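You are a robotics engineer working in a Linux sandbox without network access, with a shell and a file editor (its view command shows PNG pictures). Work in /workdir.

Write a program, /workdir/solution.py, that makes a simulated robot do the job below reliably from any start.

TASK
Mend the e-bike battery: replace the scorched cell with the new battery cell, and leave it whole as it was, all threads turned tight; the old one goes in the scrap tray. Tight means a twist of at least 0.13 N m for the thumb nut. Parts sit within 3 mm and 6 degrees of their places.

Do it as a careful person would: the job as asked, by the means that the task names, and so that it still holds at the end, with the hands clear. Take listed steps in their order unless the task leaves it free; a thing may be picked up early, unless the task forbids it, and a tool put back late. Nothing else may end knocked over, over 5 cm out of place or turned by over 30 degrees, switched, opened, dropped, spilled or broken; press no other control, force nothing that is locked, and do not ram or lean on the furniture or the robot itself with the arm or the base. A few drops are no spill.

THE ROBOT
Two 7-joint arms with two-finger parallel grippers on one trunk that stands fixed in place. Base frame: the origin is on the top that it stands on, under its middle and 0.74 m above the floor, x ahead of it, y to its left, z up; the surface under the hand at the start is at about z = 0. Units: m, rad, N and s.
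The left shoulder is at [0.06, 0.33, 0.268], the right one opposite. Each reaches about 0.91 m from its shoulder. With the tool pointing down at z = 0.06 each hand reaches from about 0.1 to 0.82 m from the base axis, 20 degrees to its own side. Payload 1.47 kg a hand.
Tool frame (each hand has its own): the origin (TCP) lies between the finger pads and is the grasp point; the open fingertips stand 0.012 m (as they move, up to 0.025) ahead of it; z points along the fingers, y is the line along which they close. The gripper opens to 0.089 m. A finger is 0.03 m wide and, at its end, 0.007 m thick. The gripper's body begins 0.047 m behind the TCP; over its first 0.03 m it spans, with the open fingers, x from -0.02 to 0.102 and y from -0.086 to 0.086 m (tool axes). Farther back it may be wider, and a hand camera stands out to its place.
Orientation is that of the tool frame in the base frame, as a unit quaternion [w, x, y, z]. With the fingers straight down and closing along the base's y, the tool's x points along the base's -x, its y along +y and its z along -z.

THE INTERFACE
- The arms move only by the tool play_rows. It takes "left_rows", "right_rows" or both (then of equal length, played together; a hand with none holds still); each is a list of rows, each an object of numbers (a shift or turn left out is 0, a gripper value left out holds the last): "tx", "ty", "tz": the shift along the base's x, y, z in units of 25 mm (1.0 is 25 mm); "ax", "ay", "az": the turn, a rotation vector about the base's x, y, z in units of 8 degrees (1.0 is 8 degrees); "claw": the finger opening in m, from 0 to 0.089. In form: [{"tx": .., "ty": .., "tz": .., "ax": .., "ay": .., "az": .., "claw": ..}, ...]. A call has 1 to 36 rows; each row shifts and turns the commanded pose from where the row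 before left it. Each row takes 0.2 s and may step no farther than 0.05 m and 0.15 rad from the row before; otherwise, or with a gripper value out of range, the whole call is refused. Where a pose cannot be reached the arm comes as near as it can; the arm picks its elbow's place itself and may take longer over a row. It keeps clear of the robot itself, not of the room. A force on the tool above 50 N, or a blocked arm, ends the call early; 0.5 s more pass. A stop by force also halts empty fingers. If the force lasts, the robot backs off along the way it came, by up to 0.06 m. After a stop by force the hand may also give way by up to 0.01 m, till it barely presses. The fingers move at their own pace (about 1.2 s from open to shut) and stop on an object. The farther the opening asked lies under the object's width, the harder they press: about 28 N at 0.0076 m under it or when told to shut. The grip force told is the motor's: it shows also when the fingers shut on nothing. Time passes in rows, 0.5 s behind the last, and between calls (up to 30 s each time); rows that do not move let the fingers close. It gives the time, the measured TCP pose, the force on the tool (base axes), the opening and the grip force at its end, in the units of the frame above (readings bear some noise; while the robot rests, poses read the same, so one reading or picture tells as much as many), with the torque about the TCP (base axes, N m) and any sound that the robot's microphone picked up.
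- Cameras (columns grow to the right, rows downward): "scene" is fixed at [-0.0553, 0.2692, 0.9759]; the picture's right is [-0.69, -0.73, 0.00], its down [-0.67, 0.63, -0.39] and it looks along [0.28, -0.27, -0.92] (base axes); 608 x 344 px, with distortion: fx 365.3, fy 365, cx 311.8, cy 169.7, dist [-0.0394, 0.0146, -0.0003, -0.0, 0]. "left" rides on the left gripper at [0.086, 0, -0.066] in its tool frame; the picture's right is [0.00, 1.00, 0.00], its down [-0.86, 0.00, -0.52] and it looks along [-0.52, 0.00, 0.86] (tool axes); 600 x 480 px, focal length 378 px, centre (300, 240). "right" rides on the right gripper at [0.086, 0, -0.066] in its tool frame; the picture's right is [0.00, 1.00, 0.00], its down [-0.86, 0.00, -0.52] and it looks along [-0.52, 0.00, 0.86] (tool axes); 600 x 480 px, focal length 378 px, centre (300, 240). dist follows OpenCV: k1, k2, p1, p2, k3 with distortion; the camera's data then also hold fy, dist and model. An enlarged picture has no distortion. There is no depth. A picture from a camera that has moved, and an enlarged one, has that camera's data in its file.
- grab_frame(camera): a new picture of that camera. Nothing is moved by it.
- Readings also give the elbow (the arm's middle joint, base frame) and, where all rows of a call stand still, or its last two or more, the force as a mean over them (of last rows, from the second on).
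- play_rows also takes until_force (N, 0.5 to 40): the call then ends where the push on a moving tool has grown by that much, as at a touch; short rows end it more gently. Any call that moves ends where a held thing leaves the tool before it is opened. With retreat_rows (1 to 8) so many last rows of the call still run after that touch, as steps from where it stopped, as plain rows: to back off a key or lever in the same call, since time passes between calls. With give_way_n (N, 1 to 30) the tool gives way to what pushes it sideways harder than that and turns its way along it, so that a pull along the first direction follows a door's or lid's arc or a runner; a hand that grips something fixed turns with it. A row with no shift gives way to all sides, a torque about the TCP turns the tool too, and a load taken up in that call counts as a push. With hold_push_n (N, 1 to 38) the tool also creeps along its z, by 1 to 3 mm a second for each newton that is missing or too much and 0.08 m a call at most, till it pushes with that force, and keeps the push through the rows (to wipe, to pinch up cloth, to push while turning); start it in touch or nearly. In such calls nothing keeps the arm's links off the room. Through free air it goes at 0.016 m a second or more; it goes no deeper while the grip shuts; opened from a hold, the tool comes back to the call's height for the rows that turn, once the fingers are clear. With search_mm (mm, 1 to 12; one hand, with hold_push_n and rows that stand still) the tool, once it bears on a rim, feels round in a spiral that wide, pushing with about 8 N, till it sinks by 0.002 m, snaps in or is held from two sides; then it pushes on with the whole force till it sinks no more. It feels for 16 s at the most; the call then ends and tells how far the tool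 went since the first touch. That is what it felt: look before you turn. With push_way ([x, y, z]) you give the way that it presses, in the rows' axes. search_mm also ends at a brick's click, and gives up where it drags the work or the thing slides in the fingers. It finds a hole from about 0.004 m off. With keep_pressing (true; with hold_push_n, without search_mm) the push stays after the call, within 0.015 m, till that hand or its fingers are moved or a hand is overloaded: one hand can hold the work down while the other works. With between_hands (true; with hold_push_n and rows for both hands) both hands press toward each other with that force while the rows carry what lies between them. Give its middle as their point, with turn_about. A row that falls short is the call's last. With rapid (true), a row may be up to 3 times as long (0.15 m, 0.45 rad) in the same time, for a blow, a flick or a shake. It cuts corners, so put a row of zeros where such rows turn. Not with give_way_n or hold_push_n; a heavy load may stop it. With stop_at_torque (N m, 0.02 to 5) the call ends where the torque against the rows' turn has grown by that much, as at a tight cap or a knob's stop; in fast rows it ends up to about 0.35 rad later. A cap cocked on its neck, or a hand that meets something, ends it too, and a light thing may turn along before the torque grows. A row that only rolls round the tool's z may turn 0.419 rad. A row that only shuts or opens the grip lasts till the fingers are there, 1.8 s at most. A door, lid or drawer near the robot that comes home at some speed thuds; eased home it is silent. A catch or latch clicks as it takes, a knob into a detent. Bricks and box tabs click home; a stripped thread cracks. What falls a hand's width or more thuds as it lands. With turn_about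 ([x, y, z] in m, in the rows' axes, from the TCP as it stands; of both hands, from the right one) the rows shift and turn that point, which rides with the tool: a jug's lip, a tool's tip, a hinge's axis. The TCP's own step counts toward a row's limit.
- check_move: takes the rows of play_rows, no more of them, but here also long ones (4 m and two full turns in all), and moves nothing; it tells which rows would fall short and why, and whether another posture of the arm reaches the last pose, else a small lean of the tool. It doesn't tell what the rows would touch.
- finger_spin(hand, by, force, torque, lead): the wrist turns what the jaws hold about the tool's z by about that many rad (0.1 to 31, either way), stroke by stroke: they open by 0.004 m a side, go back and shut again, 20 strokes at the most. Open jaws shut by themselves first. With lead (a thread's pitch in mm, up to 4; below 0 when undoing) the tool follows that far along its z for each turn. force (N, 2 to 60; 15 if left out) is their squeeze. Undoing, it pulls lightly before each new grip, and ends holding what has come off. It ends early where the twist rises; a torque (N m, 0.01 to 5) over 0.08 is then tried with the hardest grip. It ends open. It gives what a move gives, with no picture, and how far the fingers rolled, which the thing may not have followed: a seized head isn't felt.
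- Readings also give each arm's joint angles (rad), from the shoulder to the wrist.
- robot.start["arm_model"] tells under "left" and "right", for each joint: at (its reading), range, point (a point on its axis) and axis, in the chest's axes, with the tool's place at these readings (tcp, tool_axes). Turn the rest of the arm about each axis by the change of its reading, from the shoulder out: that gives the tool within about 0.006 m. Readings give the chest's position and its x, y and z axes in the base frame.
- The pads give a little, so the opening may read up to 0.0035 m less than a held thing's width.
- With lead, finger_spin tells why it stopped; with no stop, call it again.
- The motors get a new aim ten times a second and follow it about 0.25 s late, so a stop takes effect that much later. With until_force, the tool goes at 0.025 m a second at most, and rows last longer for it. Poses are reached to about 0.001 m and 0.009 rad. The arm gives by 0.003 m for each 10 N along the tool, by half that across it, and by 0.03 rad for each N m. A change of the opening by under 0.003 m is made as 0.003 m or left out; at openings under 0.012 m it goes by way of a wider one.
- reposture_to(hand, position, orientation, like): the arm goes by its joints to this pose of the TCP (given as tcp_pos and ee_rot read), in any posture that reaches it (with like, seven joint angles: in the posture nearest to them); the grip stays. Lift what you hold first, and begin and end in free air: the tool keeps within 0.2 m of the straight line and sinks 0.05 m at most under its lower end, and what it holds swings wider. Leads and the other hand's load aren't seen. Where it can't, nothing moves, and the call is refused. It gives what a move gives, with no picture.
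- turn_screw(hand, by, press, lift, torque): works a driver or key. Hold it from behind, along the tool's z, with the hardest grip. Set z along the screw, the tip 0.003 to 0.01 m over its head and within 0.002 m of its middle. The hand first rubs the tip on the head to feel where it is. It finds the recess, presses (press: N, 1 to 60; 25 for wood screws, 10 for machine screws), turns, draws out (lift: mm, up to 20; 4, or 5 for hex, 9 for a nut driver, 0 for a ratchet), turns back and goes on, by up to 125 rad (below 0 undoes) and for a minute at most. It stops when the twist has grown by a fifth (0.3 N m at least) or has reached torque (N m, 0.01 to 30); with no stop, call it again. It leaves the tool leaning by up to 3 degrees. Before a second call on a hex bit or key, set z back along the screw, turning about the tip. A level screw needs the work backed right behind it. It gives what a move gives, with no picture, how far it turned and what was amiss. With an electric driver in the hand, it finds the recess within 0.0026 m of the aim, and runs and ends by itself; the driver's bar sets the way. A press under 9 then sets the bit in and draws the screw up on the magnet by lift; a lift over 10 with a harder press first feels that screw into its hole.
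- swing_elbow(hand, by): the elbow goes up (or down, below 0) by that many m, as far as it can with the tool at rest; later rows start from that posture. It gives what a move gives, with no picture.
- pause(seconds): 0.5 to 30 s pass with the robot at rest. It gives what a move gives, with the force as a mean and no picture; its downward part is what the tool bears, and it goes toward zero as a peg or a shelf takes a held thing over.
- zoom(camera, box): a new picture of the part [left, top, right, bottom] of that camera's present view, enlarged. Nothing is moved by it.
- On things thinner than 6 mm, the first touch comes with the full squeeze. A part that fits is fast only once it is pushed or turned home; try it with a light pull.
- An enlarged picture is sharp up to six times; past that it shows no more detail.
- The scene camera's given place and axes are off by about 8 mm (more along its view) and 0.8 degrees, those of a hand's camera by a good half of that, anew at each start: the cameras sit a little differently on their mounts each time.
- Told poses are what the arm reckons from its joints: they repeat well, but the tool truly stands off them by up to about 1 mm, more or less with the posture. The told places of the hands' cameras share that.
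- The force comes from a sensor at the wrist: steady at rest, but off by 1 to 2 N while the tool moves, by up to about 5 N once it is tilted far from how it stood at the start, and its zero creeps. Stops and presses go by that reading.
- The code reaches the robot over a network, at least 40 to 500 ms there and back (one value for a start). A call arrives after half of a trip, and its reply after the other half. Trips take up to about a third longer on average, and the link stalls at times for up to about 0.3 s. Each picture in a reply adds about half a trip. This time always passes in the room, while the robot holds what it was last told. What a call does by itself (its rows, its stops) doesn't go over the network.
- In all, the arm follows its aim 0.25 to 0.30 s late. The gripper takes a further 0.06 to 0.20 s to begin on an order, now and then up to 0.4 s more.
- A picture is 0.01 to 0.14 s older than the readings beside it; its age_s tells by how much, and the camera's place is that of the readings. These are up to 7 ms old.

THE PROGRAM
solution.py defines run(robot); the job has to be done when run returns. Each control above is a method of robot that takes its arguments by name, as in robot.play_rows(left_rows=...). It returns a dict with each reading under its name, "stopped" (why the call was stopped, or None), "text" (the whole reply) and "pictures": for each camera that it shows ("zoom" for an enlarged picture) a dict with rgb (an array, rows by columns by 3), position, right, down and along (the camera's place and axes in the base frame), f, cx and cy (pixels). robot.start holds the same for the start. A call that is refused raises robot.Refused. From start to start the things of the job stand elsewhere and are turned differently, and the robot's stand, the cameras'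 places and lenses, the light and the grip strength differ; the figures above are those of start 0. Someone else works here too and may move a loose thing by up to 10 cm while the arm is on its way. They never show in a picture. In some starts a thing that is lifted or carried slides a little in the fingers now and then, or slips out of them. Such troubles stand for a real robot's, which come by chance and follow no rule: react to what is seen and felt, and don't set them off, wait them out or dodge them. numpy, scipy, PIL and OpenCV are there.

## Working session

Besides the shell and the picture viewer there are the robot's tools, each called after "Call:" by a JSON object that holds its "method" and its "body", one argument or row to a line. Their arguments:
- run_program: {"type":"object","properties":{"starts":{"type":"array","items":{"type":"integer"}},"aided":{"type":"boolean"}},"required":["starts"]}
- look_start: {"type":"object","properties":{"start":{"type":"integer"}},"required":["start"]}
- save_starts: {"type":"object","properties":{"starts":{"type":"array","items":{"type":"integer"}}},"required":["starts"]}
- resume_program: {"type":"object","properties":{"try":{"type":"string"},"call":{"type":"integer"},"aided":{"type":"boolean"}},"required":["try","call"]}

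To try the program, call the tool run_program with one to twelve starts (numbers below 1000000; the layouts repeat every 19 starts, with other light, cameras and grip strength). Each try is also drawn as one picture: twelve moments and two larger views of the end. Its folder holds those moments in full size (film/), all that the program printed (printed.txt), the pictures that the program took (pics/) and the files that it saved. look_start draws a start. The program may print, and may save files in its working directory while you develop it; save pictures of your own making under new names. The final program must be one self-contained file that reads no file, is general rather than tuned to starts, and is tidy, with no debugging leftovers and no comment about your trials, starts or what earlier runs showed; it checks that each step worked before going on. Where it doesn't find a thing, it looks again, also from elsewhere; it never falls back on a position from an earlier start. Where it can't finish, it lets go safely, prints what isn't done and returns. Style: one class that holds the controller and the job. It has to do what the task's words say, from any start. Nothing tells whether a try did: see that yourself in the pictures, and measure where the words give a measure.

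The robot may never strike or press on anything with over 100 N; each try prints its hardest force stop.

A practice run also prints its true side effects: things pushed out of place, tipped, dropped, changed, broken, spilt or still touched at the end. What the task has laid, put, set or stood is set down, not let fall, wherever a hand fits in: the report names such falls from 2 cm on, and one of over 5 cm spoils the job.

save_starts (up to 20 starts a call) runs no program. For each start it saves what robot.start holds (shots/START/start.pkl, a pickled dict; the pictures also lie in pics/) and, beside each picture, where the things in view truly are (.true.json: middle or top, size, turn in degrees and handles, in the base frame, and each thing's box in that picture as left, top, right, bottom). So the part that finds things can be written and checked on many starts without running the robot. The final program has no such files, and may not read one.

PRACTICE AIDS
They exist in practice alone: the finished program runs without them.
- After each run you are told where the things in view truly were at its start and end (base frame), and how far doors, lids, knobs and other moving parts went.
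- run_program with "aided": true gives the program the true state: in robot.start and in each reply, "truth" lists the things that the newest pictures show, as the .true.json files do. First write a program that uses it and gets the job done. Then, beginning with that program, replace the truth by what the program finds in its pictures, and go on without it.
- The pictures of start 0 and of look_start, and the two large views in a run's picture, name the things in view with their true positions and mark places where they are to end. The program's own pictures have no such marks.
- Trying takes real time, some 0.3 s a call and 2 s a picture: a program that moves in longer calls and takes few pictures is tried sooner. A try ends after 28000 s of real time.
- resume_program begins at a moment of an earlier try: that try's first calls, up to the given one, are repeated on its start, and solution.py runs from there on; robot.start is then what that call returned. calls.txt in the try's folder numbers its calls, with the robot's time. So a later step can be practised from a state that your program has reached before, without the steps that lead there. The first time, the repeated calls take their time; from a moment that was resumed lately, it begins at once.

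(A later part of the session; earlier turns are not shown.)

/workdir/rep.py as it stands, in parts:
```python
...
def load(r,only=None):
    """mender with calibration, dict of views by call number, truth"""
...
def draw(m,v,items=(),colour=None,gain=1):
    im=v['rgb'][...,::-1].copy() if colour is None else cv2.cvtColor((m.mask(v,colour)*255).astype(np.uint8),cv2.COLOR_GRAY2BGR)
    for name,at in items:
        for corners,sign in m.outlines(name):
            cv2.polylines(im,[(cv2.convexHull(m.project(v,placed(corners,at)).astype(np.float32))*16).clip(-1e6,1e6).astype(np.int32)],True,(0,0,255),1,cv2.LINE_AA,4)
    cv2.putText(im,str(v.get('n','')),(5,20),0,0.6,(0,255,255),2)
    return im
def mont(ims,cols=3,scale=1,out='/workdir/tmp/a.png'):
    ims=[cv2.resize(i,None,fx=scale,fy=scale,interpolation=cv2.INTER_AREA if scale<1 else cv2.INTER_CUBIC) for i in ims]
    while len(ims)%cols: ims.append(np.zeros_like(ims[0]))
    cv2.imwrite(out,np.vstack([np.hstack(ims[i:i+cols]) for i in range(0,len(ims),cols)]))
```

Call:
{"method": "run_program", "body": {
  "starts": [3,1,2,5],
  "aided": true
}}

```text
start 3: the program ran to its end; ended at 870 s after 402 calls; force stops 0; side effects: none; picture: runs/021_start3/film.png
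truly, at the start (base frame, m): battery cell middle [0.136, 0.144, 0.035], turned -12.0 degrees; battery cover middle [0.275, 0.13, 0.06], turned -90.0 degrees; pack scrap top [0.337, -0.177, 0.004], turned -66.0 degrees; battery leaflet middle [0.462, 0.264, 0.133], turned -89.0 degrees; cell block middle [0.275, 0.46, 0.011], turned -90.0 degrees; scrap tray middle [0.337, -0.177, 0.013], turned -66.0 degrees
truly, at the end (base frame, m): 
Stopped because there is no way to the seat of the cover. Not done: put the cover back on

start 1: the program ran to its end; ended at 437 s after 225 calls; force stops 0; side effects: pack cell4 is still touched; picture: runs/021_start1/film.png
truly, at the start (base frame, m): battery cell middle [0.413, 0.312, 0.035], turned 170.0 degrees; battery cover middle [0.275, 0.03, 0.06], turned -90.0 degrees; pack scrap top [0.148, -0.179, 0.004], turned -97.0 degrees; battery leaflet middle [0.585, 0.021, 0.133], turned -100.0 degrees; scrap tray middle [0.148, -0.179, 0.013], turned -97.0 degrees
truly, at the end (base frame, m): 
Stopped because there is no room for the new cell. Not done: fit the new cell; put the bar back on; put the second nut back on; put the first nut back on; put the cover back on

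start 2: the program ran to its end; ended at 378 s after 146 calls; force stops 0; side effects: pack rail is still touched; picture: runs/021_start2/film.png
truly, at the start (base frame, m): battery cell middle [0.12, -0.036, 0.035], turned -123.0 degrees; battery cover middle [0.275, 0.03, 0.06], turned -90.0 degrees; pack scrap top [0.164, -0.206, 0.004], turned -72.0 degrees; battery leaflet middle [0.512, -0.03, 0.133], turned -79.0 degrees; cell block middle [0.275, 0.36, 0.011], turned -90.0 degrees; scrap tray middle [0.164, -0.206, 0.013], turned -72.0 degrees
truly, at the end (base frame, m): 
Stopped because there is no room for the bar. Not done: take the bar off; put the scorched cell in the scrap tray; fit the new cell; put the bar back on; put the second nut back on; put the first nut back on; put the cover back on

start 5: the program ran to its end; ended at 817 s after 413 calls; force stops 0; side effects: none; picture: runs/021_start5/film.png
truly, at the start (base frame, m): battery cell middle [0.366, 0.053, 0.035], turned 165.0 degrees; battery cover middle [0.275, 0.18, 0.06], turned -90.0 degrees; pack scrap top [0.294, -0.145, 0.004], turned -90.0 degrees; battery leaflet middle [0.556, 0.299, 0.133], turned -71.0 degrees; cell block middle [0.275, 0.51, 0.011], turned -90.0 degrees; scrap tray middle [0.294, -0.145, 0.013], turned -90.0 degrees
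truly, at the end (base frame, m): battery cell middle [0.275, 0.288, 0.043], turned -90.0 degrees; battery cell middle [0.275, 0.264, 0.043], turned -90.0 degrees; battery cell middle [0.275, 0.24, 0.043], turned -90.0 degrees; contact rail middle [0.275, 0.18, 0.083], turned -90.0 degrees; thumb nut middle [0.275, 0.317, 0.094], turned -37.0 degrees; battery cover middle [0.581, -0.12, 0.046], turned -120.0 degrees; scorched cell middle [0.294, -0.145, 0.039], turned -136.0 degrees; pack scrap top [0.294, -0.145, 0.004], turned -90.0 degrees; scrap tray middle [0.294, -0.145, 0.013], turned -90.0 degrees; battery leaflet middle [0.556, 0.299, 0.133], turned -71.0 degrees
Stopped because there is no way to the seat of the cover. Not done: put the cover back on
```

```bash
cd /workdir; tail -qn1 runs/021*/log.txt; ls -l --time-style=full-iso runs/021*/log.txt; du -sh runs/021*; cat > lg.sh <<'EOF'
#!/bin/bash
# lg.sh run from to [width]: log without plain moves
f=$(ls -d /workdir/runs/$1 | head -1)/log.txt
awk -v n=${2:-34} -v m=${3:-99999} '($1>=n && $1<=m) || !($1 ~ /^[0-9]+$/)' $f | grep -v ' play .*J \[[-0-9.,]*\] $' | grep -v '> approach\|> work_with\|  repo \|TRUTH battery cell\|< fit \|comes_off = False\|> let_go\|> find\|< put = True\|< pick = True\|< seat =' | sed 's/  */ /g; s/\[ /[/g; s/ \]/]/g; s/ (right hand)//; s/the force on the tool changed by as much.*/touch/; s/the torque grew by.*/torque/' | cut -c1-${4:-200}
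EOF
./lg.sh 021_start3 270; ./lg.sh 021_start1 160 | tail -60
```

```text
 225  437.2 END real 354 s lens [-0.0036 -0.0033 0.0009 0.001 -0.0026 -0.0047]
 146  377.5 END real 307 s lens [ 0.001 -0.003  0.0005 0.0009 0.0008 0.0016]
 402  869.7 END real 789 s lens [-0.0007 -0.0006 -0.0043 -0.0005 0.0007 0.0048]
 413  817.1 END real 765 s lens [-0.0025 0.0009 -0.005 -0.001 -0.0008 0.0008]
-rw-r--r-- 1 agent agent 49532 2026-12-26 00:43:07.019660915 +0000 runs/021_start1/log.txt
-rw-r--r-- 1 agent agent 31815 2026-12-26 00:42:19.499658910 +0000 runs/021_start2/log.txt
-rw-r--r-- 1 agent agent 88172 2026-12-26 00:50:21.607679245 +0000 runs/021_start3/log.txt
-rw-r--r-- 1 agent agent 90657 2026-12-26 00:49:58.091678253 +0000 runs/021_start5/log.txt
61M	runs/021_start1
44M	runs/021_start2
91M	runs/021_start3
94M	runs/021_start5
 271 615.4 play 8 {'stop_at_torque': 0.1} aim [0.2757 0.267 0.1145 -199.863 0.] at [0.2755, 0.2668, 0.1151] w 0.0195 g 28.0 F [-0.3, 2.0, 0.6] J [0.8,0.8,0.6,1.4,-0.4,1.1,-1.1] !! stopped in row 2: to
 273 627.8 play 36 {'stop_at_torque': 0.24} aim [0.2757 0.267 0.1145 -79.863 0.] at [0.2755, 0.2663, 0.1151] w 0.0199 g 27.8 F [-1.1, -0.1, 0.1] J [0.9,0.7,0.5,1.4,-0.4,1.1,-0.6] !! stopped in row 28:
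 275 630.9 > put_on first nut
 275 630.9 > pick first nut
 279 642.8 < approach = [[0.4312 -0.0292 0.1075 -245.9801 0.], [0.4312 -0.0292 0.0675 -245.9801 0.], [0.4312 -0.0292 0.0275 -245.9801 0.], [0.4312 -0.0292 0.0275 -155.9801 0.], [0.4312 -0.0292 0.0495 
 280 642.8 TRUTH contact rail [0.274, 0.129, 0.083] -90.0 0
 280 642.8 TRUTH thumb nut [0.43, -0.029, 0.007] -52.0 0
 280 642.8 < spot first nut [<view 280>] [0.4312 -0.0292 0.006 -180. 0.] 0.14 = [0.431 -0.0301 0.006 -180. 0.] 
 289 654.2 TRUTH thumb nut [0.43, -0.03, 0.007] -51.0 0
 291 657.4 > screw_on first nut
 291 657.4 > seat ~ 0.007
 293 665.2 < approach = [[0.2755 -0.0068 0.1545 -33.6962 0.], [0.2755 -0.0068 0.1145 -33.6962 0.], [0.2755 -0.0068 0.1145 -213.6962 0.], [0.2755 -0.0068 0.1545 -213.6962 0.]] 
 296 670.3 play 16 {'until_force': 3.0} aim [0.2755 -0.0068 0.1095 -33.6962 0.] at [0.2752, -0.0073, 0.1196] w 0.0195 g 28.5 F [0.1, 0.5, 0.3] J [0.9,-0.1,0.1,2.5,0.0,0.7,-1.6] !! stopped in row 14: t
 296 670.3 < touch_down [0.2755 -0.0068 0.1145 -33.6962 0.] = 0.0051 
 322 753.4 play 8 {'stop_at_torque': 0.1} aim [0.2755 -0.0068 0.1145 -213.6962 0.] at [0.275, -0.0069, 0.1143] w 0.0195 g 28.2 F [-1.1, 1.0, -0.2] J [0.6,-0.1,0.4,2.5,0.0,0.7,-1.4] !! stopped in row 2
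 324 763.2 play 36 {'stop_at_torque': 0.24} aim [0.2755 -0.0068 0.1145 -93.6962 0.] at [0.2755, -0.0075, 0.114] w 0.0199 g 28.0 F [-0.3, 0.2, -0.3] J [0.6,-0.1,0.4,2.5,0.1,0.7,-1.1] !! stopped in row 
 326 765.7 > put_on cover
 326 765.7 > pick cover
 329 771.5 < approach = [[0.5803 -0.2882 0.18 -90.0046 0.], [0.5803 -0.1782 0.18 -90.0046 0.], [0.5803 -0.1782 0.07 -90.0046 0.], [0.5803 -0.1782 0.092 -90.0046 0.]] 
 330 771.5 < spot cover [<view 330>] [0.5803 -0.1782 0.046 -90.0046 0.] 0.14 = [0.5807 -0.1787 0.046 -89.9912 0.] (0.7s)
 338 783.4 > seat [[[0.2755 0.1299 0.184 -90.3995 0.], [0.2755 0.1299 0.084 -90.3995 0.]]] 0.003
 338 783.4 < seat RAISED there is no way to the seat of the cover
 338 783.4 < put_on RAISED there is no way to the seat of the cover
 338 783.4 > recover
 338 783.4 > put [[0.58 -0.18 0.046 270. 0.], [0.58 -0.18 0.046 120. 0.], [0.55 -0.18 0.046 270. 0.], [0.58 -0.21 0.046 240. 0.], [0.58 -0.18 0.046 90. 0.], [0.61 -0.18 0.046 270. 0.], ..]
 340 785.5 < approach = [[0.58 -0.18 0.11 -90. 0.], [0.58 -0.18 0.07 -90. 0.], [0.58 -0.18 0.15 -90. 0.], [0.58 -0.18 0.07 -90. 0.]] 
 342 789.0 play 9 {'until_force': 3.0} aim [0.58 -0.18 0.065 -90. 0.] at [0.5797, -0.1799, 0.0703] w 0.0562 g 27.0 F [0.0, 0.7, -1.9] J [0.3,0.4,0.0,1.9,0.0,0.8,-1.3] !! stopped in row 9: touch
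 342 789.0 < touch_down [0.58 -0.18 0.07 -90. 0.] = 0.0003 
 345 791.9 TRUTH battery cover [0.58, -0.18, 0.046] -90.0 0
 345 791.9 < spot cover [<view 345>] [0.5797 -0.1798 0.0463 -90.1621 0.1621] 0.14 = [0.5802 -0.1792 0.046 -89.9708 0.] (0.7s)
 345 791.9 > put_on cover
 345 791.9 > pick cover
 348 796.4 < approach = [[0.5802 -0.2892 0.18 -89.9708 0.], [0.5802 -0.1792 0.18 -89.9708 0.], [0.5802 -0.1792 0.07 -89.9708 0.], [0.5802 -0.1792 0.092 -89.9708 0.]] 
 349 796.4 < spot cover [<view 349>] [0.5802 -0.1792 0.046 -89.9708 0.] 0.14 = [0.5805 -0.1799 0.046 -89.9646 0.] (0.9s)
 357 808.8 > seat [[[0.2755 0.1299 0.184 -90.3995 0.], [0.2755 0.1299 0.084 -90.3995 0.]]] 0.003
 357 808.8 < seat RAISED there is no way to the seat of the cover
 357 808.8 < put_on RAISED there is no way to the seat of the cover
 357 808.8 > recover
 357 808.8 > put [[0.58 -0.18 0.046 270. 0.], [0.58 -0.18 0.046 120. 0.], [0.55 -0.18 0.046 270. 0.], [0.58 -0.21 0.046 240. 0.], [0.58 -0.18 0.046 90. 0.], [0.61 -0.18 0.046 270. 0.], ..]
 359 811.0 < approach = [[0.58 -0.18 0.11 -90. 0.], [0.58 -0.18 0.07 -90. 0.], [0.58 -0.18 0.15 -90. 0.], [0.58 -0.18 0.07 -90. 0.]] 
 361 814.9 play 9 {'until_force': 3.0} aim [0.58 -0.18 0.065 -90. 0.] at [0.58, -0.1805, 0.0696] w 0.0562 g 27.3 F [-0.3, 0.8, -1.4] J [0.3,0.4,0.0,1.9,-0.0,0.8,-1.3] !! stopped in row 9: touch
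 361 814.9 < touch_down [0.58 -0.18 0.07 -90. 0.] = -0.0004 
 364 817.8 < spot cover [<view 364>] [0.58 -0.1806 0.0456 -89.8384 -0.1616] 0.14 = [0.5796 -0.1798 0.046 -89.9947 0.] (1.0s)
 364 817.8 > put_on cover
 364 817.8 > pick cover
 367 822.8 < approach = [[0.5797 -0.2898 0.18 -89.9947 0.], [0.5796 -0.1798 0.18 -89.9947 0.], [0.5796 -0.1798 0.07 -89.9947 0.], [0.5796 -0.1798 0.092 -89.9947 0.]] 
 368 822.8 < spot cover [<view 368>] [0.5796 -0.1798 0.046 -89.9947 0.] 0.14 = [0.5803 -0.18 0.046 -89.969 0.] (0.9s)
 376 835.2 > seat [[[0.2755 0.1299 0.184 -90.3995 0.], [0.2755 0.1299 0.084 -90.3995 0.]]] 0.003
 376 835.2 < seat RAISED there is no way to the seat of the cover
 376 835.2 < put_on RAISED there is no way to the seat of the cover
 376 835.2 > recover
 376 835.2 > put [[0.58 -0.18 0.046 270. 0.], [0.58 -0.18 0.046 120. 0.], [0.55 -0.18 0.046 270. 0.], [0.58 -0.21 0.046 240. 0.], [0.58 -0.18 0.046 90. 0.], [0.61 -0.18 0.046 270. 0.], ..]
 378 837.3 < approach = [[0.58 -0.18 0.11 -90. 0.], [0.58 -0.18 0.07 -90. 0.], [0.58 -0.18 0.15 -90. 0.], [0.58 -0.18 0.07 -90. 0.]] 
 380 841.0 play 9 {'until_force': 3.0} aim [0.58 -0.18 0.065 -90. 0.] at [0.5791, -0.1806, 0.0706] w 0.0562 g 27.6 F [0.1, 0.5, -2.1] J [0.3,0.4,0.0,1.9,-0.0,0.8,-1.3] !! stopped in row 9: touch
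 380 841.0 < touch_down [0.58 -0.18 0.07 -90. 0.] = 0.0006 
 383 843.7 TRUTH battery cover [0.579, -0.181, 0.046] -90.0 0
 383 843.7 < spot cover [<view 383>] [0.5791 -0.1806 0.0466 -90.1619 0.0807] 0.14 = [0.5794 -0.1801 0.046 -90.0688 0.] (1.0s)
 383 843.7 > put_on cover
 383 843.7 > pick cover
 386 848.6 < approach = [[0.5793 -0.2901 0.18 -90.0688 0.], [0.5794 -0.1801 0.18 -90.0688 0.], [0.5794 -0.1801 0.07 -90.0688 0.], [0.5794 -0.1801 0.092 -90.0688 0.]] 
 387 848.6 < spot cover [<view 387>] [0.5794 -0.1801 0.046 -90.0688 0.] 0.14 = [0.5801 -0.1809 0.046 -90.0573 0.] (0.7s)
 395 860.8 > seat [[[0.2755 0.1299 0.184 -90.3995 0.], [0.2755 0.1299 0.084 -90.3995 0.]]] 0.003
 395 860.8 < seat RAISED there is no way to the seat of the cover
 395 860.8 < put_on RAISED there is no way to the seat of the cover
 395 860.8 > recover
 395 860.8 > put [[0.58 -0.18 0.046 270. 0.], [0.58 -0.18 0.046 120. 0.], [0.55 -0.18 0.046 270. 0.], [0.58 -0.21 0.046 240. 0.], [0.58 -0.18 0.046 90. 0.], [0.61 -0.18 0.046 270. 0.], ..]
 397 863.0 < approach = [[0.58 -0.18 0.11 -90. 0.], [0.58 -0.18 0.07 -90. 0.], [0.58 -0.18 0.15 -90. 0.], [0.58 -0.18 0.07 -90. 0.]] 
 399 866.6 play 9 {'until_force': 3.0} aim [0.58 -0.18 0.065 -90. 0.] at [0.5797, -0.1802, 0.07] w 0.0562 g 27.7 F [0.2, 0.6, -2.0] J [0.2,0.4,0.1,1.9,-0.0,0.8,-1.3] !! stopped in row 9: touch
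 399 866.6 < touch_down [0.58 -0.18 0.07 -90. 0.] = 0 
 402 869.7 TRUTH battery cover [0.58, -0.18, 0.046] -90.0 0
 402 869.7 < spot cover [<view 402>] [0.5797 -0.1802 0.046 -90. 0.] 0.14 = [0.5802 -0.1793 0.046 -90.0778 0.] (1.0s)
 402 869.7 END real 789 s lens [-0.0007 -0.0006 -0.0043 -0.0005 0.0007 0.0048]
 160 342.1 < approach = [[0.1481 -0.1762 0.2 -119.8052 0.]] 
 161 342.1 < spot tray [<view 161>] [0.1481 -0.1762 0.013 -97.3223 0.] 0.14 = [0.1486 -0.1774 0.013 -97.4055 0.] 
 161 342.1 > pick old cell [-11.2]
 164 346.9 < approach = [[0.275 0.0602 0.1562 -90.0699 -11.1996], [0.275 0.0524 0.117 -90.0699 -11.1996], [0.275 0.0446 0.0778 -90.0699 -11.1996], [0.275 0.0446 0.0998 -90.0699 -11.1996]] 
 171 355.2 > put ~ [tray]
 173 360.3 < approach = [[0.1498 -0.1754 0.1138 -120.1477 -11.1996], [0.1498 -0.1754 0.0738 -120.1477 -11.1996], [0.1576 -0.1619 0.1522 -120.1477 -11.1996], [0.1498 -0.1754 0.0738 -120.1477 -11.1996]]
 175 363.6 play 9 {'until_force': 3.0} aim [0.1498 -0.1754 0.0688 -120.1477 -11.1996] at [0.1505, -0.175, 0.0735] w 0.0207 g 28.1 F [0.2, -0.2, 1.4] J [0.7,-0.7,0.4,3.0,0.3,1.0,-0.2] !! stopped in row
 175 363.6 < touch_down [0.1498 -0.1754 0.0738 -120.1477 -11.1996] = -0.0002715 
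 177 365.8 > fit_new_cell
 177 365.8 > pick new cell
 178 366.6 < pick = False 
 178 366.6 > pick new cell [-15, 15, -30, 30, -45, 45] 0
 181 372.2 < approach = [[0.4292 0.2958 0.1469 -223.7235 -15.], [0.4217 0.3029 0.1082 -223.7235 -15.], [0.4142 0.3101 0.0696 -223.7235 -15.], [0.4236 0.3012 0.1399 -223.7235 -15.]] 
 182 372.2 < spot new cell [<view 182>] [0.412 0.3123 0.035 -180. 0.] 0.14 = [0.4145 0.3108 0.035 -180. 0.] 
 190 381.2 > put [[0.16 -0.03 0.035 300. 0.], [0.16 -0.03 0.035 330. 0.], [0.4 0.12 0.035 180. 0.], [0.16 -0.03 0.035 150. 0.], [0.16 -0.03 0.035 240. 0.], [0.13 0.21 0.035 240. 0.], ..]
 191 381.2 check: right hand would fall short: row 1 (row 1: the arm is stretched; short by 0.037 m and 0.0 rad; another posture of the arm reaches the last pose)
 192 381.2 check: right hand would fall short: row 1 (row 1: the arm is stretched; short by 0.037 m and 0.0 rad; another posture of the arm reaches the last pose)
 193 381.2 check: right hand would fall short: row 1, 2 (row 1: the arm is stretched; short by 0.027 m and 0.0 rad; another posture of the arm reaches the last pose)
 194 381.2 check: right hand would fall short: row 1, 2 (row 1: the arm is stretched; short by 0.027 m and 0.0 rad; another posture of the arm reaches the last pose)
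 195 381.2 check: right hand would fall short: row 1 (row 1: the arm is stretched; short by 0.037 m and 0.0 rad; another posture of the arm reaches the last pose)
 196 381.2 check: right hand would fall short: row 1 (row 1: the arm is stretched; short by 0.037 m and 0.0 rad; another posture of the arm reaches the last pose)
 197 381.2 check: right hand would fall short: row 1, 2 (row 1: the arm is stretched; short by 0.027 m and 0.0 rad; another posture of the arm reaches the last pose)
 198 381.2 check: right hand would fall short: row 1, 2 (row 1: the arm is stretched; short by 0.027 m and 0.0 rad; another posture of the arm reaches the last pose)
 200 387.1 play 24 aim [0.1616 0.0027 0.1096 -120. -15.] at [0.1662, 0.0133, 0.1407] w 0.0 g 22.9 F [0.4, -0.2, 0.7] J [0.6,-0.1,0.7,2.3,0.1,1.1,0.2] !! stopped in row 21: the held thing left the tool
 200 387.1 < approach RAISED the new cell slipped out of the fingers
 200 387.1 < put RAISED the new cell slipped out of the fingers
 200 387.1 < fit_new_cell RAISED the new cell slipped out of the fingers
 200 387.1 > recover
 203 389.5 < spot new cell [<view 203>] [0.1647 0.0109 0.1061 -122.6479 0.3984] 0.14 = [0.1495 0.1116 0.0105 -97.792 -90.] 
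 203 389.5 > fit_new_cell
 203 389.5 > pick new cell
 206 394.4 < approach = [[0.1526 0.1344 0.113 -97.792 0.], [0.1526 0.1344 0.073 -97.792 0.], [0.1526 0.1344 0.033 -97.792 0.], [0.1526 0.1344 0.055 -97.792 0.]] 
 207 394.4 < spot new cell [<view 207>] [0.1495 0.1116 0.0105 -97.792 -90.] 0.14 = [0.1509 0.1114 0.0105 -102.352 -90.] 
 209 396.8 < approach = [[0.1558 0.1338 0.113 -102.352 0.], [0.1558 0.1338 0.073 -102.352 0.], [0.1558 0.1338 0.033 -102.352 0.], [0.1558 0.1338 0.055 -102.352 0.]] 
 210 396.8 < spot new cell [<view 210>] [0.1509 0.1114 0.0105 -102.352 -90.] 0.14 = [0.151 0.1113 0.0105 -102.3496 -90.] 
 218 405.6 > seat ~ 0.003
 220 413.5 < approach = [[0.2751 0.0198 0.172 -90.0699 90.], [0.2751 0.0198 0.066 -90.0699 90.]] 
 223 418.1 play 36 {'until_force': 3.0} aim [0.2751 0.0198 0.061 -90.0699 90.] at [0.275, 0.0196, 0.1327] w 0.0204 g 28.2 F [1.9, -0.3, 3.8] J [-0.0,1.0,0.4,2.6,-1.3,-1.4,-0.5] !! stopped in row 15: t
 223 418.1 < touch_down [0.2751 0.0198 0.066 -90.0699 90.] = 0.0667 
 224 435.9 play 3 {'hold_push_n': 8, 'search_mm': 5} aim [0.275 0.0196 0.1327 -90.172 89.9426] at [0.2718, 0.0454, 0.1324] w 0.0207 g 27.4 F [-0.7, -6.3, -0.1] J [-0.0,1.0,0.5,2.6,-1.1,-1.3,-0.5] !! t
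 225 437.2 < seat RAISED the new cell does not go into its seat
 225 437.2 < fit_new_cell RAISED the new cell does not go into its seat
 225 437.2 > recover
 225 437.2 > put [[0.13 0.21 0.035 240. 0.], [0.16 -0.03 0.035 300. 0.], [0.16 -0.03 0.035 330. 0.], [0.13 0.21 0.035 210. 0.], [0.4 0.12 0.035 180. 0.], [0.16 -0.03 0.035 150. 0.], ..]
 225 437.2 < put = False 
 225 437.2 < recover RAISED there is no room for the new cell
 225 437.2 > recover
 225 437.2 > put [[0.13 0.21 0.035 240. 0.], [0.16 -0.03 0.035 300. 0.], [0.16 -0.03 0.035 330. 0.], [0.13 0.21 0.035 210. 0.], [0.4 0.12 0.035 180. 0.], [0.16 -0.03 0.035 150. 0.], ..]
 225 437.2 < put = False 
 225 437.2 < recover RAISED there is no room for the new cell
 225 437.2 > recover
 225 437.2 > put [[0.13 0.21 0.035 240. 0.], [0.16 -0.03 0.035 300. 0.], [0.16 -0.03 0.035 330. 0.], [0.13 0.21 0.035 210. 0.], [0.4 0.12 0.035 180. 0.], [0.16 -0.03 0.035 150. 0.], ..]
 225 437.2 < put = False 
 225 437.2 < recover RAISED there is no room for the new cell
 225 437.2 END real 354 s lens [-0.0036 -0.0033 0.0009 0.001 -0.0026 -0.0047]
```

```bash
cd /workdir && ./lg.sh 021_start2 34 999 230 | grep -v "check:" | tail -50; grep -c check: runs/021_start2/log.txt; grep -h "RAISED\|heard\|left the" runs/021_start[35]/log.txt | cut -c1-120 | head -30
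```

```text
 50 105.5 < touch_down [0.43 -0.39 0.07 -180. 0.] = -0.0002 
 53 108.4 TRUTH battery cover [0.427, -0.39, 0.046] 180.0 0
 53 108.4 < spot cover [<view 53>] [0.4292 -0.3901 0.0458 -179.8852 0.1148] 0.14 = [0.4308 -0.3901 0.046 -179.4795 0.] (1.0s)
 53 108.4 > take_off cover
 53 108.4 > take_off first nut
 53 108.4 > unscrew first nut
 56 119.5 < approach = [[0.2759 -0.1062 0.1545 -43.964 0.], [0.2759 -0.1062 0.1145 -43.964 0.], [0.2759 -0.1062 0.1145 -223.964 0.], [0.2759 -0.1062 0.1545 -223.964 0.]] 
 84 217.7 < comes_off = True 
 85 219.5 > put [[0.13 0.12 0.006 270. 0.], [0.13 0.15 0.006 270. 0.], [0.13 0.18 0.006 270. 0.], [0.13 0.12 0.006 240. 0.], [0.13 0.09 0.006 210. 0.], [0.13 0.12 0.006 300. 0.], ..]
 87 224.2 < approach = [[0.13 0.12 0.0675 -90. 0.], [0.13 0.12 0.0275 -90. 0.], [0.13 0.12 0.1075 -90. 0.], [0.13 0.12 0.0275 -90. 0.]] 
 89 227.8 play 9 {'until_force': 3.0} aim [0.13 0.12 0.0225 -90. 0.] at [0.1286, 0.1203, 0.0292] w 0.0195 g 27.5 F [-0.4, 0.0, 0.9] J [1.1,0.3,0.3,2.3,-0.2,0.5,-0.0] !! stopped in row 9: touch
 89 227.8 < touch_down [0.13 0.12 0.0275 -90. 0.] = 0.0017 
 92 230.3 < spot first nut [<view 92>] [0.1286 0.1203 0.0077 -89.919 0.] 0.14 = [0.1289 0.1219 0.006 0. 0.] 
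 92 230.3 > take_off second nut
 92 230.3 > unscrew second nut
 95 235.6 < approach = [[0.2752 0.1678 0.1545 -23.374 0.], [0.2752 0.1678 0.1145 -23.374 0.], [0.2752 0.1678 0.1145 -203.374 0.], [0.2752 0.1678 0.1545 -203.374 0.]] 
 123 334.1 < comes_off = True 
 124 335.9 > put [[0.37 -0.24 0.006 210. 0.], [0.37 -0.24 0.006 120. 0.], [0.37 -0.24 0.006 150. 0.], [0.37 -0.24 0.006 180. 0.], [0.37 -0.24 0.006 270. 0.], [0.37 -0.24 0.006 240. 0.], ..]
 127 349.1 < approach = [[0.37 -0.24 0.0675 -240. 0.], [0.37 -0.24 0.0275 -240. 0.], [0.37 -0.24 0.1075 -240. 0.], [0.37 -0.24 0.0275 -240. 0.]] 
 129 352.6 play 9 {'until_force': 3.0} aim [0.37 -0.24 0.0225 -240. 0.] at [0.3701, -0.2413, 0.0291] w 0.0203 g 27.8 F [-0.6, -0.5, 0.6] J [1.0,-0.0,-0.7,2.8,-0.1,0.4,1.4] !! stopped in row 9: touch
 129 352.6 < touch_down [0.37 -0.24 0.0275 -240. 0.] = 0.0016 
 132 355.4 TRUTH thumb nut [0.37, -0.242, 0.007] -126.0 0
 132 355.4 < spot second nut [<view 132>] [0.3701 -0.2413 0.0076 -240.0009 -0.1258] 0.14 = [0.3712 -0.2428 0.006 -180. 0.] 
 132 355.4 > take_off bar
 132 355.4 > pick bar
 135 364.9 < approach = [[0.2758 -0.0792 0.2155 -89.8524 0.], [0.2755 0.0308 0.2155 -89.8524 0.], [0.2755 0.0308 0.1055 -89.8524 0.], [0.2755 0.0308 0.1275 -89.8524 0.]] 
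 136 364.9 TRUTH contact rail [0.275, 0.03, 0.083] -90.0 0
 136 364.9 < spot bar [<view 136>] [0.2755 0.0308 0.0823 -89.8524 0.] 0.14 = [0.2753 0.0319 0.0823 -89.5499 0.] 
 138 367.2 TRUTH thumb nut [0.128, 0.12, 0.007] 45.0 0
 144 374.2 > measure_bar <view 144>
 146 377.5 > put [[0.19 0.06 0.0043 270. 0.], [0.55 -0.51 0.0043 180. 0.], [0.34 -0.48 0.0043 180. 0.], [0.37 -0.48 0.0043 180. 0.], [0.4 -0.48 0.0043 180. 0.], [0.43 -0.48 0.0043 180. 0.], ..]
 146 377.5 < put = False 
 146 377.5 < take_off RAISED there is no room for the bar
 146 377.5 > recover
 146 377.5 > put [[0.19 0.06 0.0043 270. 0.], [0.55 -0.51 0.0043 180. 0.], [0.34 -0.48 0.0043 180. 0.], [0.37 -0.48 0.0043 180. 0.], [0.4 -0.48 0.0043 180. 0.], [0.43 -0.48 0.0043 180. 0.], ..]
 146 377.5 < put = False 
 146 377.5 < recover RAISED there is no room for the bar
 146 377.5 > recover
 146 377.5 > put [[0.19 0.06 0.0043 270. 0.], [0.55 -0.51 0.0043 180. 0.], [0.34 -0.48 0.0043 180. 0.], [0.37 -0.48 0.0043 180. 0.], [0.4 -0.48 0.0043 180. 0.], [0.43 -0.48 0.0043 180. 0.], ..]
 146 377.5 < put = False 
 146 377.5 < recover RAISED there is no room for the bar
 146 377.5 > recover
 146 377.5 > put [[0.19 0.06 0.0043 270. 0.], [0.55 -0.51 0.0043 180. 0.], [0.34 -0.48 0.0043 180. 0.], [0.37 -0.48 0.0043 180. 0.], [0.4 -0.48 0.0043 180. 0.], [0.43 -0.48 0.0043 180. 0.], ..]
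 146 377.5 < put = False 
 146 377.5 < recover RAISED there is no room for the bar
 146 377.5 > recover
 146 377.5 > put [[0.19 0.06 0.0043 270. 0.], [0.55 -0.51 0.0043 180. 0.], [0.34 -0.48 0.0043 180. 0.], [0.37 -0.48 0.0043 180. 0.], [0.4 -0.48 0.0043 180. 0.], [0.43 -0.48 0.0043 180. 0.], ..]
 146 377.5 < put = False 
 146 377.5 < recover RAISED there is no room for the bar
 146 377.5 END real 307 s lens [0.001 -0.003 0.0005 0.0009 0.0008 0.0016]
0
  45   80.2   play 5 {'until_force': 15} aim [ 0.2755  0.1299  0.106 -90.3995  0.  ] at [0.2755, 0.1291, 0.106] w 0.0562
 338  783.4  < seat RAISED there is no way to the seat of the cover
 338  783.4 < put_on RAISED there is no way to the seat of the cover
 357  808.8  < seat RAISED there is no way to the seat of the cover
 357  808.8 < put_on RAISED there is no way to the seat of the cover
 376  835.2  < seat RAISED there is no way to the seat of the cover
 376  835.2 < put_on RAISED there is no way to the seat of the cover
 395  860.8  < seat RAISED there is no way to the seat of the cover
 395  860.8 < put_on RAISED there is no way to the seat of the cover
  44   71.9   play 5 {'until_force': 15} aim [ 0.2754  0.1799  0.106 -90.1192  0.  ] at [0.2759, 0.1799, 0.1066] w 0.055
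 349  739.3  < seat RAISED there is no way to the seat of the cover
 349  739.3 < put_on RAISED there is no way to the seat of the cover
 368  763.5  < seat RAISED there is no way to the seat of the cover
 368  763.5 < put_on RAISED there is no way to the seat of the cover
 387  786.1  < seat RAISED there is no way to the seat of the cover
 387  786.1 < put_on RAISED there is no way to the seat of the cover
 406  809.1  < seat RAISED there is no way to the seat of the cover
 406  809.1 < put_on RAISED there is no way to the seat of the cover
```

```bash
cd /workdir && ./lg.sh 021_start5 34 345 170 | grep -v "check:\|touch$\|approach =" ; python -c "
from rep import *
m,V=load('021_start1',only=(182,203,207,210))
mont([draw(m,V[n]) for n in (182,203,207,210)],2,0.9)
"
```

```text
 36 60.7 < spot cover [<view 36>] [0.276 0.1812 0.06 -90.1278 0.] 0.14 = [0.2751 0.1799 0.06 -90.1192 0.] (0.9s)
 44 71.9 play 5 {'until_force': 15} aim [0.2754 0.1799 0.106 -90.1192 0.] at [0.2759, 0.1799, 0.1066] w 0.0559 g 27.5 F [0.2, 0.1, -2.1] J [0.9,0.4,0.3,1.9,-0.2,0.9,-0.3]
 45 72.8 > put [[0.58 -0.12 0.046 240. 0.], [0.55 -0.15 0.046 240. 0.], [0.58 -0.15 0.046 240. 0.], [0.55 -0.18 0.046 240. 0.], [0.58 -0.18 0.046 240. 0.], [0.52 -0.18 0.
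 49 83.3 play 9 {'until_force': 3.0} aim [0.58 -0.12 0.065 -120. 0.] at [0.5811, -0.1202, 0.0701] w 0.0559 g 26.7 F [0.7, 0.2, -2.0] J [0.3,0.5,0.0,1.8,-0.0,0.8,-0.7] !! 
 49 83.3 < touch_down [0.58 -0.12 0.07 -120. 0.] = 0.0001 
 52 85.9 TRUTH battery cover [0.581, -0.119, 0.046] -120.0 0
 52 85.9 < spot cover [<view 52>] [0.5811 -0.1201 0.0461 -119.5859 0.2144] 0.14 = [0.5821 -0.1186 0.046 -119.7221 0.] (1.0s)
 52 85.9 > take_off first nut
 52 85.9 > unscrew first nut
 64 102.2 TRUTH contact rail [0.275, 0.18, 0.083] -90.0 0
 64 102.2 TRUTH thumb nut [0.275, 0.043, 0.094] -90.0 0
 83 182.5 < comes_off = True 
 84 184.2 > put [[0.13 0.18 0.006 270. 0.], [0.13 0.15 0.006 270. 0.], [0.13 0.12 0.006 270. 0.], [0.13 0.09 0.006 270. 0.], [0.13 0.18 0.006 240. 0.], [0.13 0.15 0.006 2
 88 191.6 play 9 {'until_force': 3.0} aim [0.13 0.15 0.0225 -90. 0.] at [0.1307, 0.1496, 0.0285] w 0.0205 g 28.1 F [0.4, 0.2, 0.1] J [0.9,0.4,0.5,2.2,-0.4,0.6,0.1] !! sto
 88 191.6 < touch_down [0.13 0.15 0.0275 -90. 0.] = 0.001 
 91 194.0 TRUTH thumb nut [0.131, 0.149, 0.007] 35.0 0
 91 194.0 < spot first nut [<view 91>] [0.1307 0.1496 0.007 -89.8377 -0.0814] 0.14 = [0.131 0.1493 0.006 0. 0.] 
 91 194.0 > take_off second nut
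 91 194.0 > unscrew second nut
 95 197.9 TRUTH thumb nut [0.275, 0.317, 0.094] -90.0 0
 95 197.9 TRUTH thumb nut [0.131, 0.149, 0.007] 35.0 0
 95 197.9 TRUTH scorched cell [0.275, 0.192, 0.043] -90.0 0
 130 311.7 < comes_off = True 
 131 313.2 > put [[0.13 0. 0.006 270. 0.], [0.46 -0.03 0.006 210. 0.], [0.13 -0.03 0.006 270. 0.], [0.46 -0.03 0.006 240. 0.], [0.13 -0.03 0.006 240. 0.], [0.13 0. 0.006 
 135 321.9 play 9 {'until_force': 3.0} aim [0.46 -0.03 0.0225 -150. 0.] at [0.4612, -0.0295, 0.0263] w 0.0198 g 27.9 F [0.3, -0.1, 0.3] J [0.5,0.4,0.2,2.1,-0.1,0.6,0.2] !
 135 321.9 < touch_down [0.46 -0.03 0.0275 -150. 0.] = -0.0012 
 138 324.4 TRUTH thumb nut [0.46, -0.03, 0.007] 13.0 0
 138 324.4 < spot second nut [<view 138>] [0.4613 -0.0295 0.0048 -149.8716 0.2212] 0.14 = [0.4611 -0.0303 0.006 -180. 0.] 
 138 324.4 > take_off bar
 138 324.4 > pick bar
 142 329.7 TRUTH thumb nut [0.131, 0.149, 0.007] 35.0 0
 142 329.7 < spot bar [<view 142>] [0.2754 0.1799 0.0823 -90.1192 0.] 0.14 = [0.2753 0.1798 0.0823 -90.0417 0.] 
 144 331.8 TRUTH thumb nut [0.46, -0.03, 0.007] 13.0 0
 144 331.8 TRUTH thumb nut [0.131, 0.149, 0.007] 35.0 0
 148 336.8 TRUTH thumb nut [0.46, -0.03, 0.007] 13.0 0
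 148 336.8 TRUTH thumb nut [0.131, 0.149, 0.007] 35.0 0
 150 338.0 > measure_bar <view 150>
 152 340.8 > put [[0.4 -0.24 0.0043 240. 0.], [0.19 0.09 0.0043 270. 0.], [0.37 -0.36 0.0043 180. 0.], [0.4 -0.36 0.0043 180. 0.], [0.19 0.06 0.0043 270. 0.], [0.43 -0.36
 156 350.0 play 9 {'until_force': 3.0} aim [0.4002 -0.2397 0.0221 -120. -0.0095] at [0.3998, -0.2399, 0.0273] w 0.0239 g 28.0 F [0.6, 0.0, -0.7] J [0.2,0.1,0.0,2.7,-0.0,0
 156 350.0 < touch_down [0.4002 -0.2397 0.0271 -120. -0.0095] = 0.0001881 
 159 352.7 TRUTH contact rail [0.4, -0.24, 0.005] -120.0 0
 159 352.7 < spot bar [<view 159>] [0.3997 -0.2401 0.0044 -119.9986 0.1088] 0.14 = [0.4002 -0.2405 0.0043 -120.0295 0.] (1.1s)
 159 352.7 > scrap_old_cell
 159 352.7 > inspect_row
 162 358.1 < inspect_row = [[0.9977 1. 1. 1. 0. 1. 1. 1. 1. 1.], [0. 0. 0. 0. 0.7188 0. 0. 0. 0. 0.], [0.9954 0. 0.9945 0. 1. 0. 1. 0. 1. 0.]] 
 165 361.8 < spot tray [<view 165>] [0.294 -0.1463 0.013 -90.091 0.] 0.14 = [0.2938 -0.1453 0.013 -89.7961 0.] 
 165 361.8 > pick old cell [0]
 175 375.8 > put ~ [tray]
 179 384.9 play 9 {'until_force': 3.0} aim [0.2938 -0.1453 0.069 -141.6884 0.] at [0.2935, -0.1453, 0.0743] w 0.0209 g 28.1 F [0.6, -0.6, 0.2] J [0.4,-0.3,0.3,2.8,0.1,0.6
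 179 384.9 < touch_down [0.2938 -0.1453 0.074 -141.6884 0.] = 0.0003 
 181 387.4 > fit_new_cell
 181 387.4 > pick new cell
 185 390.9 < spot new cell [<view 185>] [0.3656 0.0543 0.035 -180. 0.] 0.14 = [0.3663 0.0524 0.035 -180. 0.] 
 194 401.2 TRUTH thumb nut [0.46, -0.03, 0.007] 13.0 0
 196 404.0 > seat ~ 0.003
 201 416.8 play 36 {'until_force': 3.0} aim [0.2754 0.1918 0.073 -89.9999 0.] at [0.275, 0.1919, 0.0782] w 0.0209 g 27.7 F [0.7, 0.1, 0.1] J [0.6,0.6,0.7,1.8,-0.5,0.9,-0.
 201 416.8 < touch_down [0.2754 0.1918 0.078 -89.9999 0.] = 0.0002 
 203 419.1 > inspect_row
 206 423.2 < inspect_row = [[0.998 1. 1. 1. 1. 1. 1. 1. 1. 1.], [0. 0. 0. 0. 0. 0. 0. 0. 0. 0.], [1. 0. 1. 0. 1. 0. 1. 0. 1. 0.]] 
 206 423.2 > put_on bar
 206 423.2 > pick bar
 210 429.3 TRUTH cassette leaflet [0.419, -0.77, 0.133] -90.0 0
 210 429.3 < spot bar [<view 210>] [0.4002 -0.2405 0.0043 -120.0295 0.] 0.14 = [0.3999 -0.2402 0.0043 -120.0107 0.] 
 212 431.4 TRUTH scorched cell [0.294, -0.145, 0.039] -136.0 0
 218 440.0 > seat [[[0.2753 0.18 0.1414 -89.9167 0.1558], [0.2753 0.18 0.1056 -89.9167 0.1558]]] 0.003
 221 445.6 > measure_bar <view 221>
 223 450.3 play 14 {'until_force': 3.0} aim [0.2753 0.1803 0.1007 -89.9167 0.214] at [0.2752, 0.181, 0.1058] w 0.0239 g 28.1 F [-0.1, -0.4, 0.2] J [0.8,0.4,0.4,1.9,-0.2,0
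 223 450.3 < touch_down [0.2753 0.1803 0.1057 -89.9167 0.214] = 8.958e-05 
 225 453.0 > put_on second nut
 225 453.0 > pick second nut
 229 459.2 < spot second nut [<view 229>] [0.4611 -0.0303 0.006 -180. 0.] 0.14 = [0.4602 -0.0313 0.006 -180. 0.] 
 231 460.5 TRUTH thumb nut [0.46, -0.03, 0.007] 13.0 0
 235 465.4 TRUTH thumb nut [0.46, -0.031, 0.007] 13.0 0
 238 469.5 TRUTH thumb nut [0.46, -0.031, 0.007] 13.0 1
 240 472.4 > screw_on second nut
 240 472.4 > seat ~ 0.007
 245 482.4 play 15 {'until_force': 3.0} aim [0.2751 0.3168 0.1095 -123.3953 0.] at [0.275, 0.3169, 0.1184] w 0.0201 g 27.4 F [0.1, -0.3, 0.0] J [1.0,0.9,0.4,1.0,-0.4,1.2,
 245 482.4 < touch_down [0.2751 0.3168 0.1145 -123.3953 0.] = 0.0039 
 283 593.5 play 6 {'stop_at_torque': 0.1} aim [0.2751 0.3168 0.1145 -243.3953 0.] at [0.2744, 0.3161, 0.1145] w 0.0198 g 27.8 F [-0.6, -0.4, 1.2] J [1.1,0.9,0.3,1.1,-0.2,
 285 602.5 play 36 {'stop_at_torque': 0.24} aim [0.2751 0.3168 0.1145 -183.3953 0.] at [0.2747, 0.3169, 0.1145] w 0.0201 g 27.6 F [0.4, -1.5, 1.3] J [1.1,0.9,0.2,1.1,-0.2
 287 605.4 > put_on first nut
 287 605.4 > pick first nut
 291 609.7 TRUTH thumb nut [0.131, 0.149, 0.007] 35.0 0
 291 609.7 < spot first nut [<view 291>] [0.131 0.1493 0.006 0. 0.] 0.14 = [0.1313 0.1493 0.006 0. 0.] 
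 297 615.7 TRUTH thumb nut [0.13, 0.149, 0.007] 35.0 0
 300 620.0 TRUTH thumb nut [0.131, 0.15, 0.007] 35.0 0
 302 622.8 > screw_on first nut
 302 622.8 > seat ~ 0.007
 307 631.2 play 16 {'until_force': 3.0} aim [0.2751 0.0428 0.1095 -29.9866 0.] at [0.275, 0.0431, 0.1204] w 0.0205 g 27.5 F [0.8, 0.2, 1.3] J [0.5,0.0,0.6,2.3,-0.0,0.8,-1
 307 631.2 < touch_down [0.2751 0.0428 0.1145 -29.9866 0.] = 0.0059 
 333 713.9 play 8 {'stop_at_torque': 0.1} aim [0.2751 0.0428 0.1145 -209.9866 0.] at [0.2754, 0.0428, 0.1128] w 0.0198 g 27.6 F [1.3, -0.8, 0.4] J [0.5,0.0,0.6,2.4,-0.0,0
 335 720.6 play 36 {'stop_at_torque': 0.24} aim [0.2751 0.0428 0.1145 -89.9866 0.] at [0.275, 0.0432, 0.1153] w 0.0201 g 27.9 F [0.8, 0.9, 0.5] J [0.5,0.0,0.6,2.4,-0.0,0.
 337 722.9 > put_on cover
 337 722.9 > pick cover
 341 728.3 < spot cover [<view 341>] [0.5821 -0.1186 0.046 -119.7221 0.] 0.14 = [0.5814 -0.1199 0.046 -119.742 0.] (0.8s)
```

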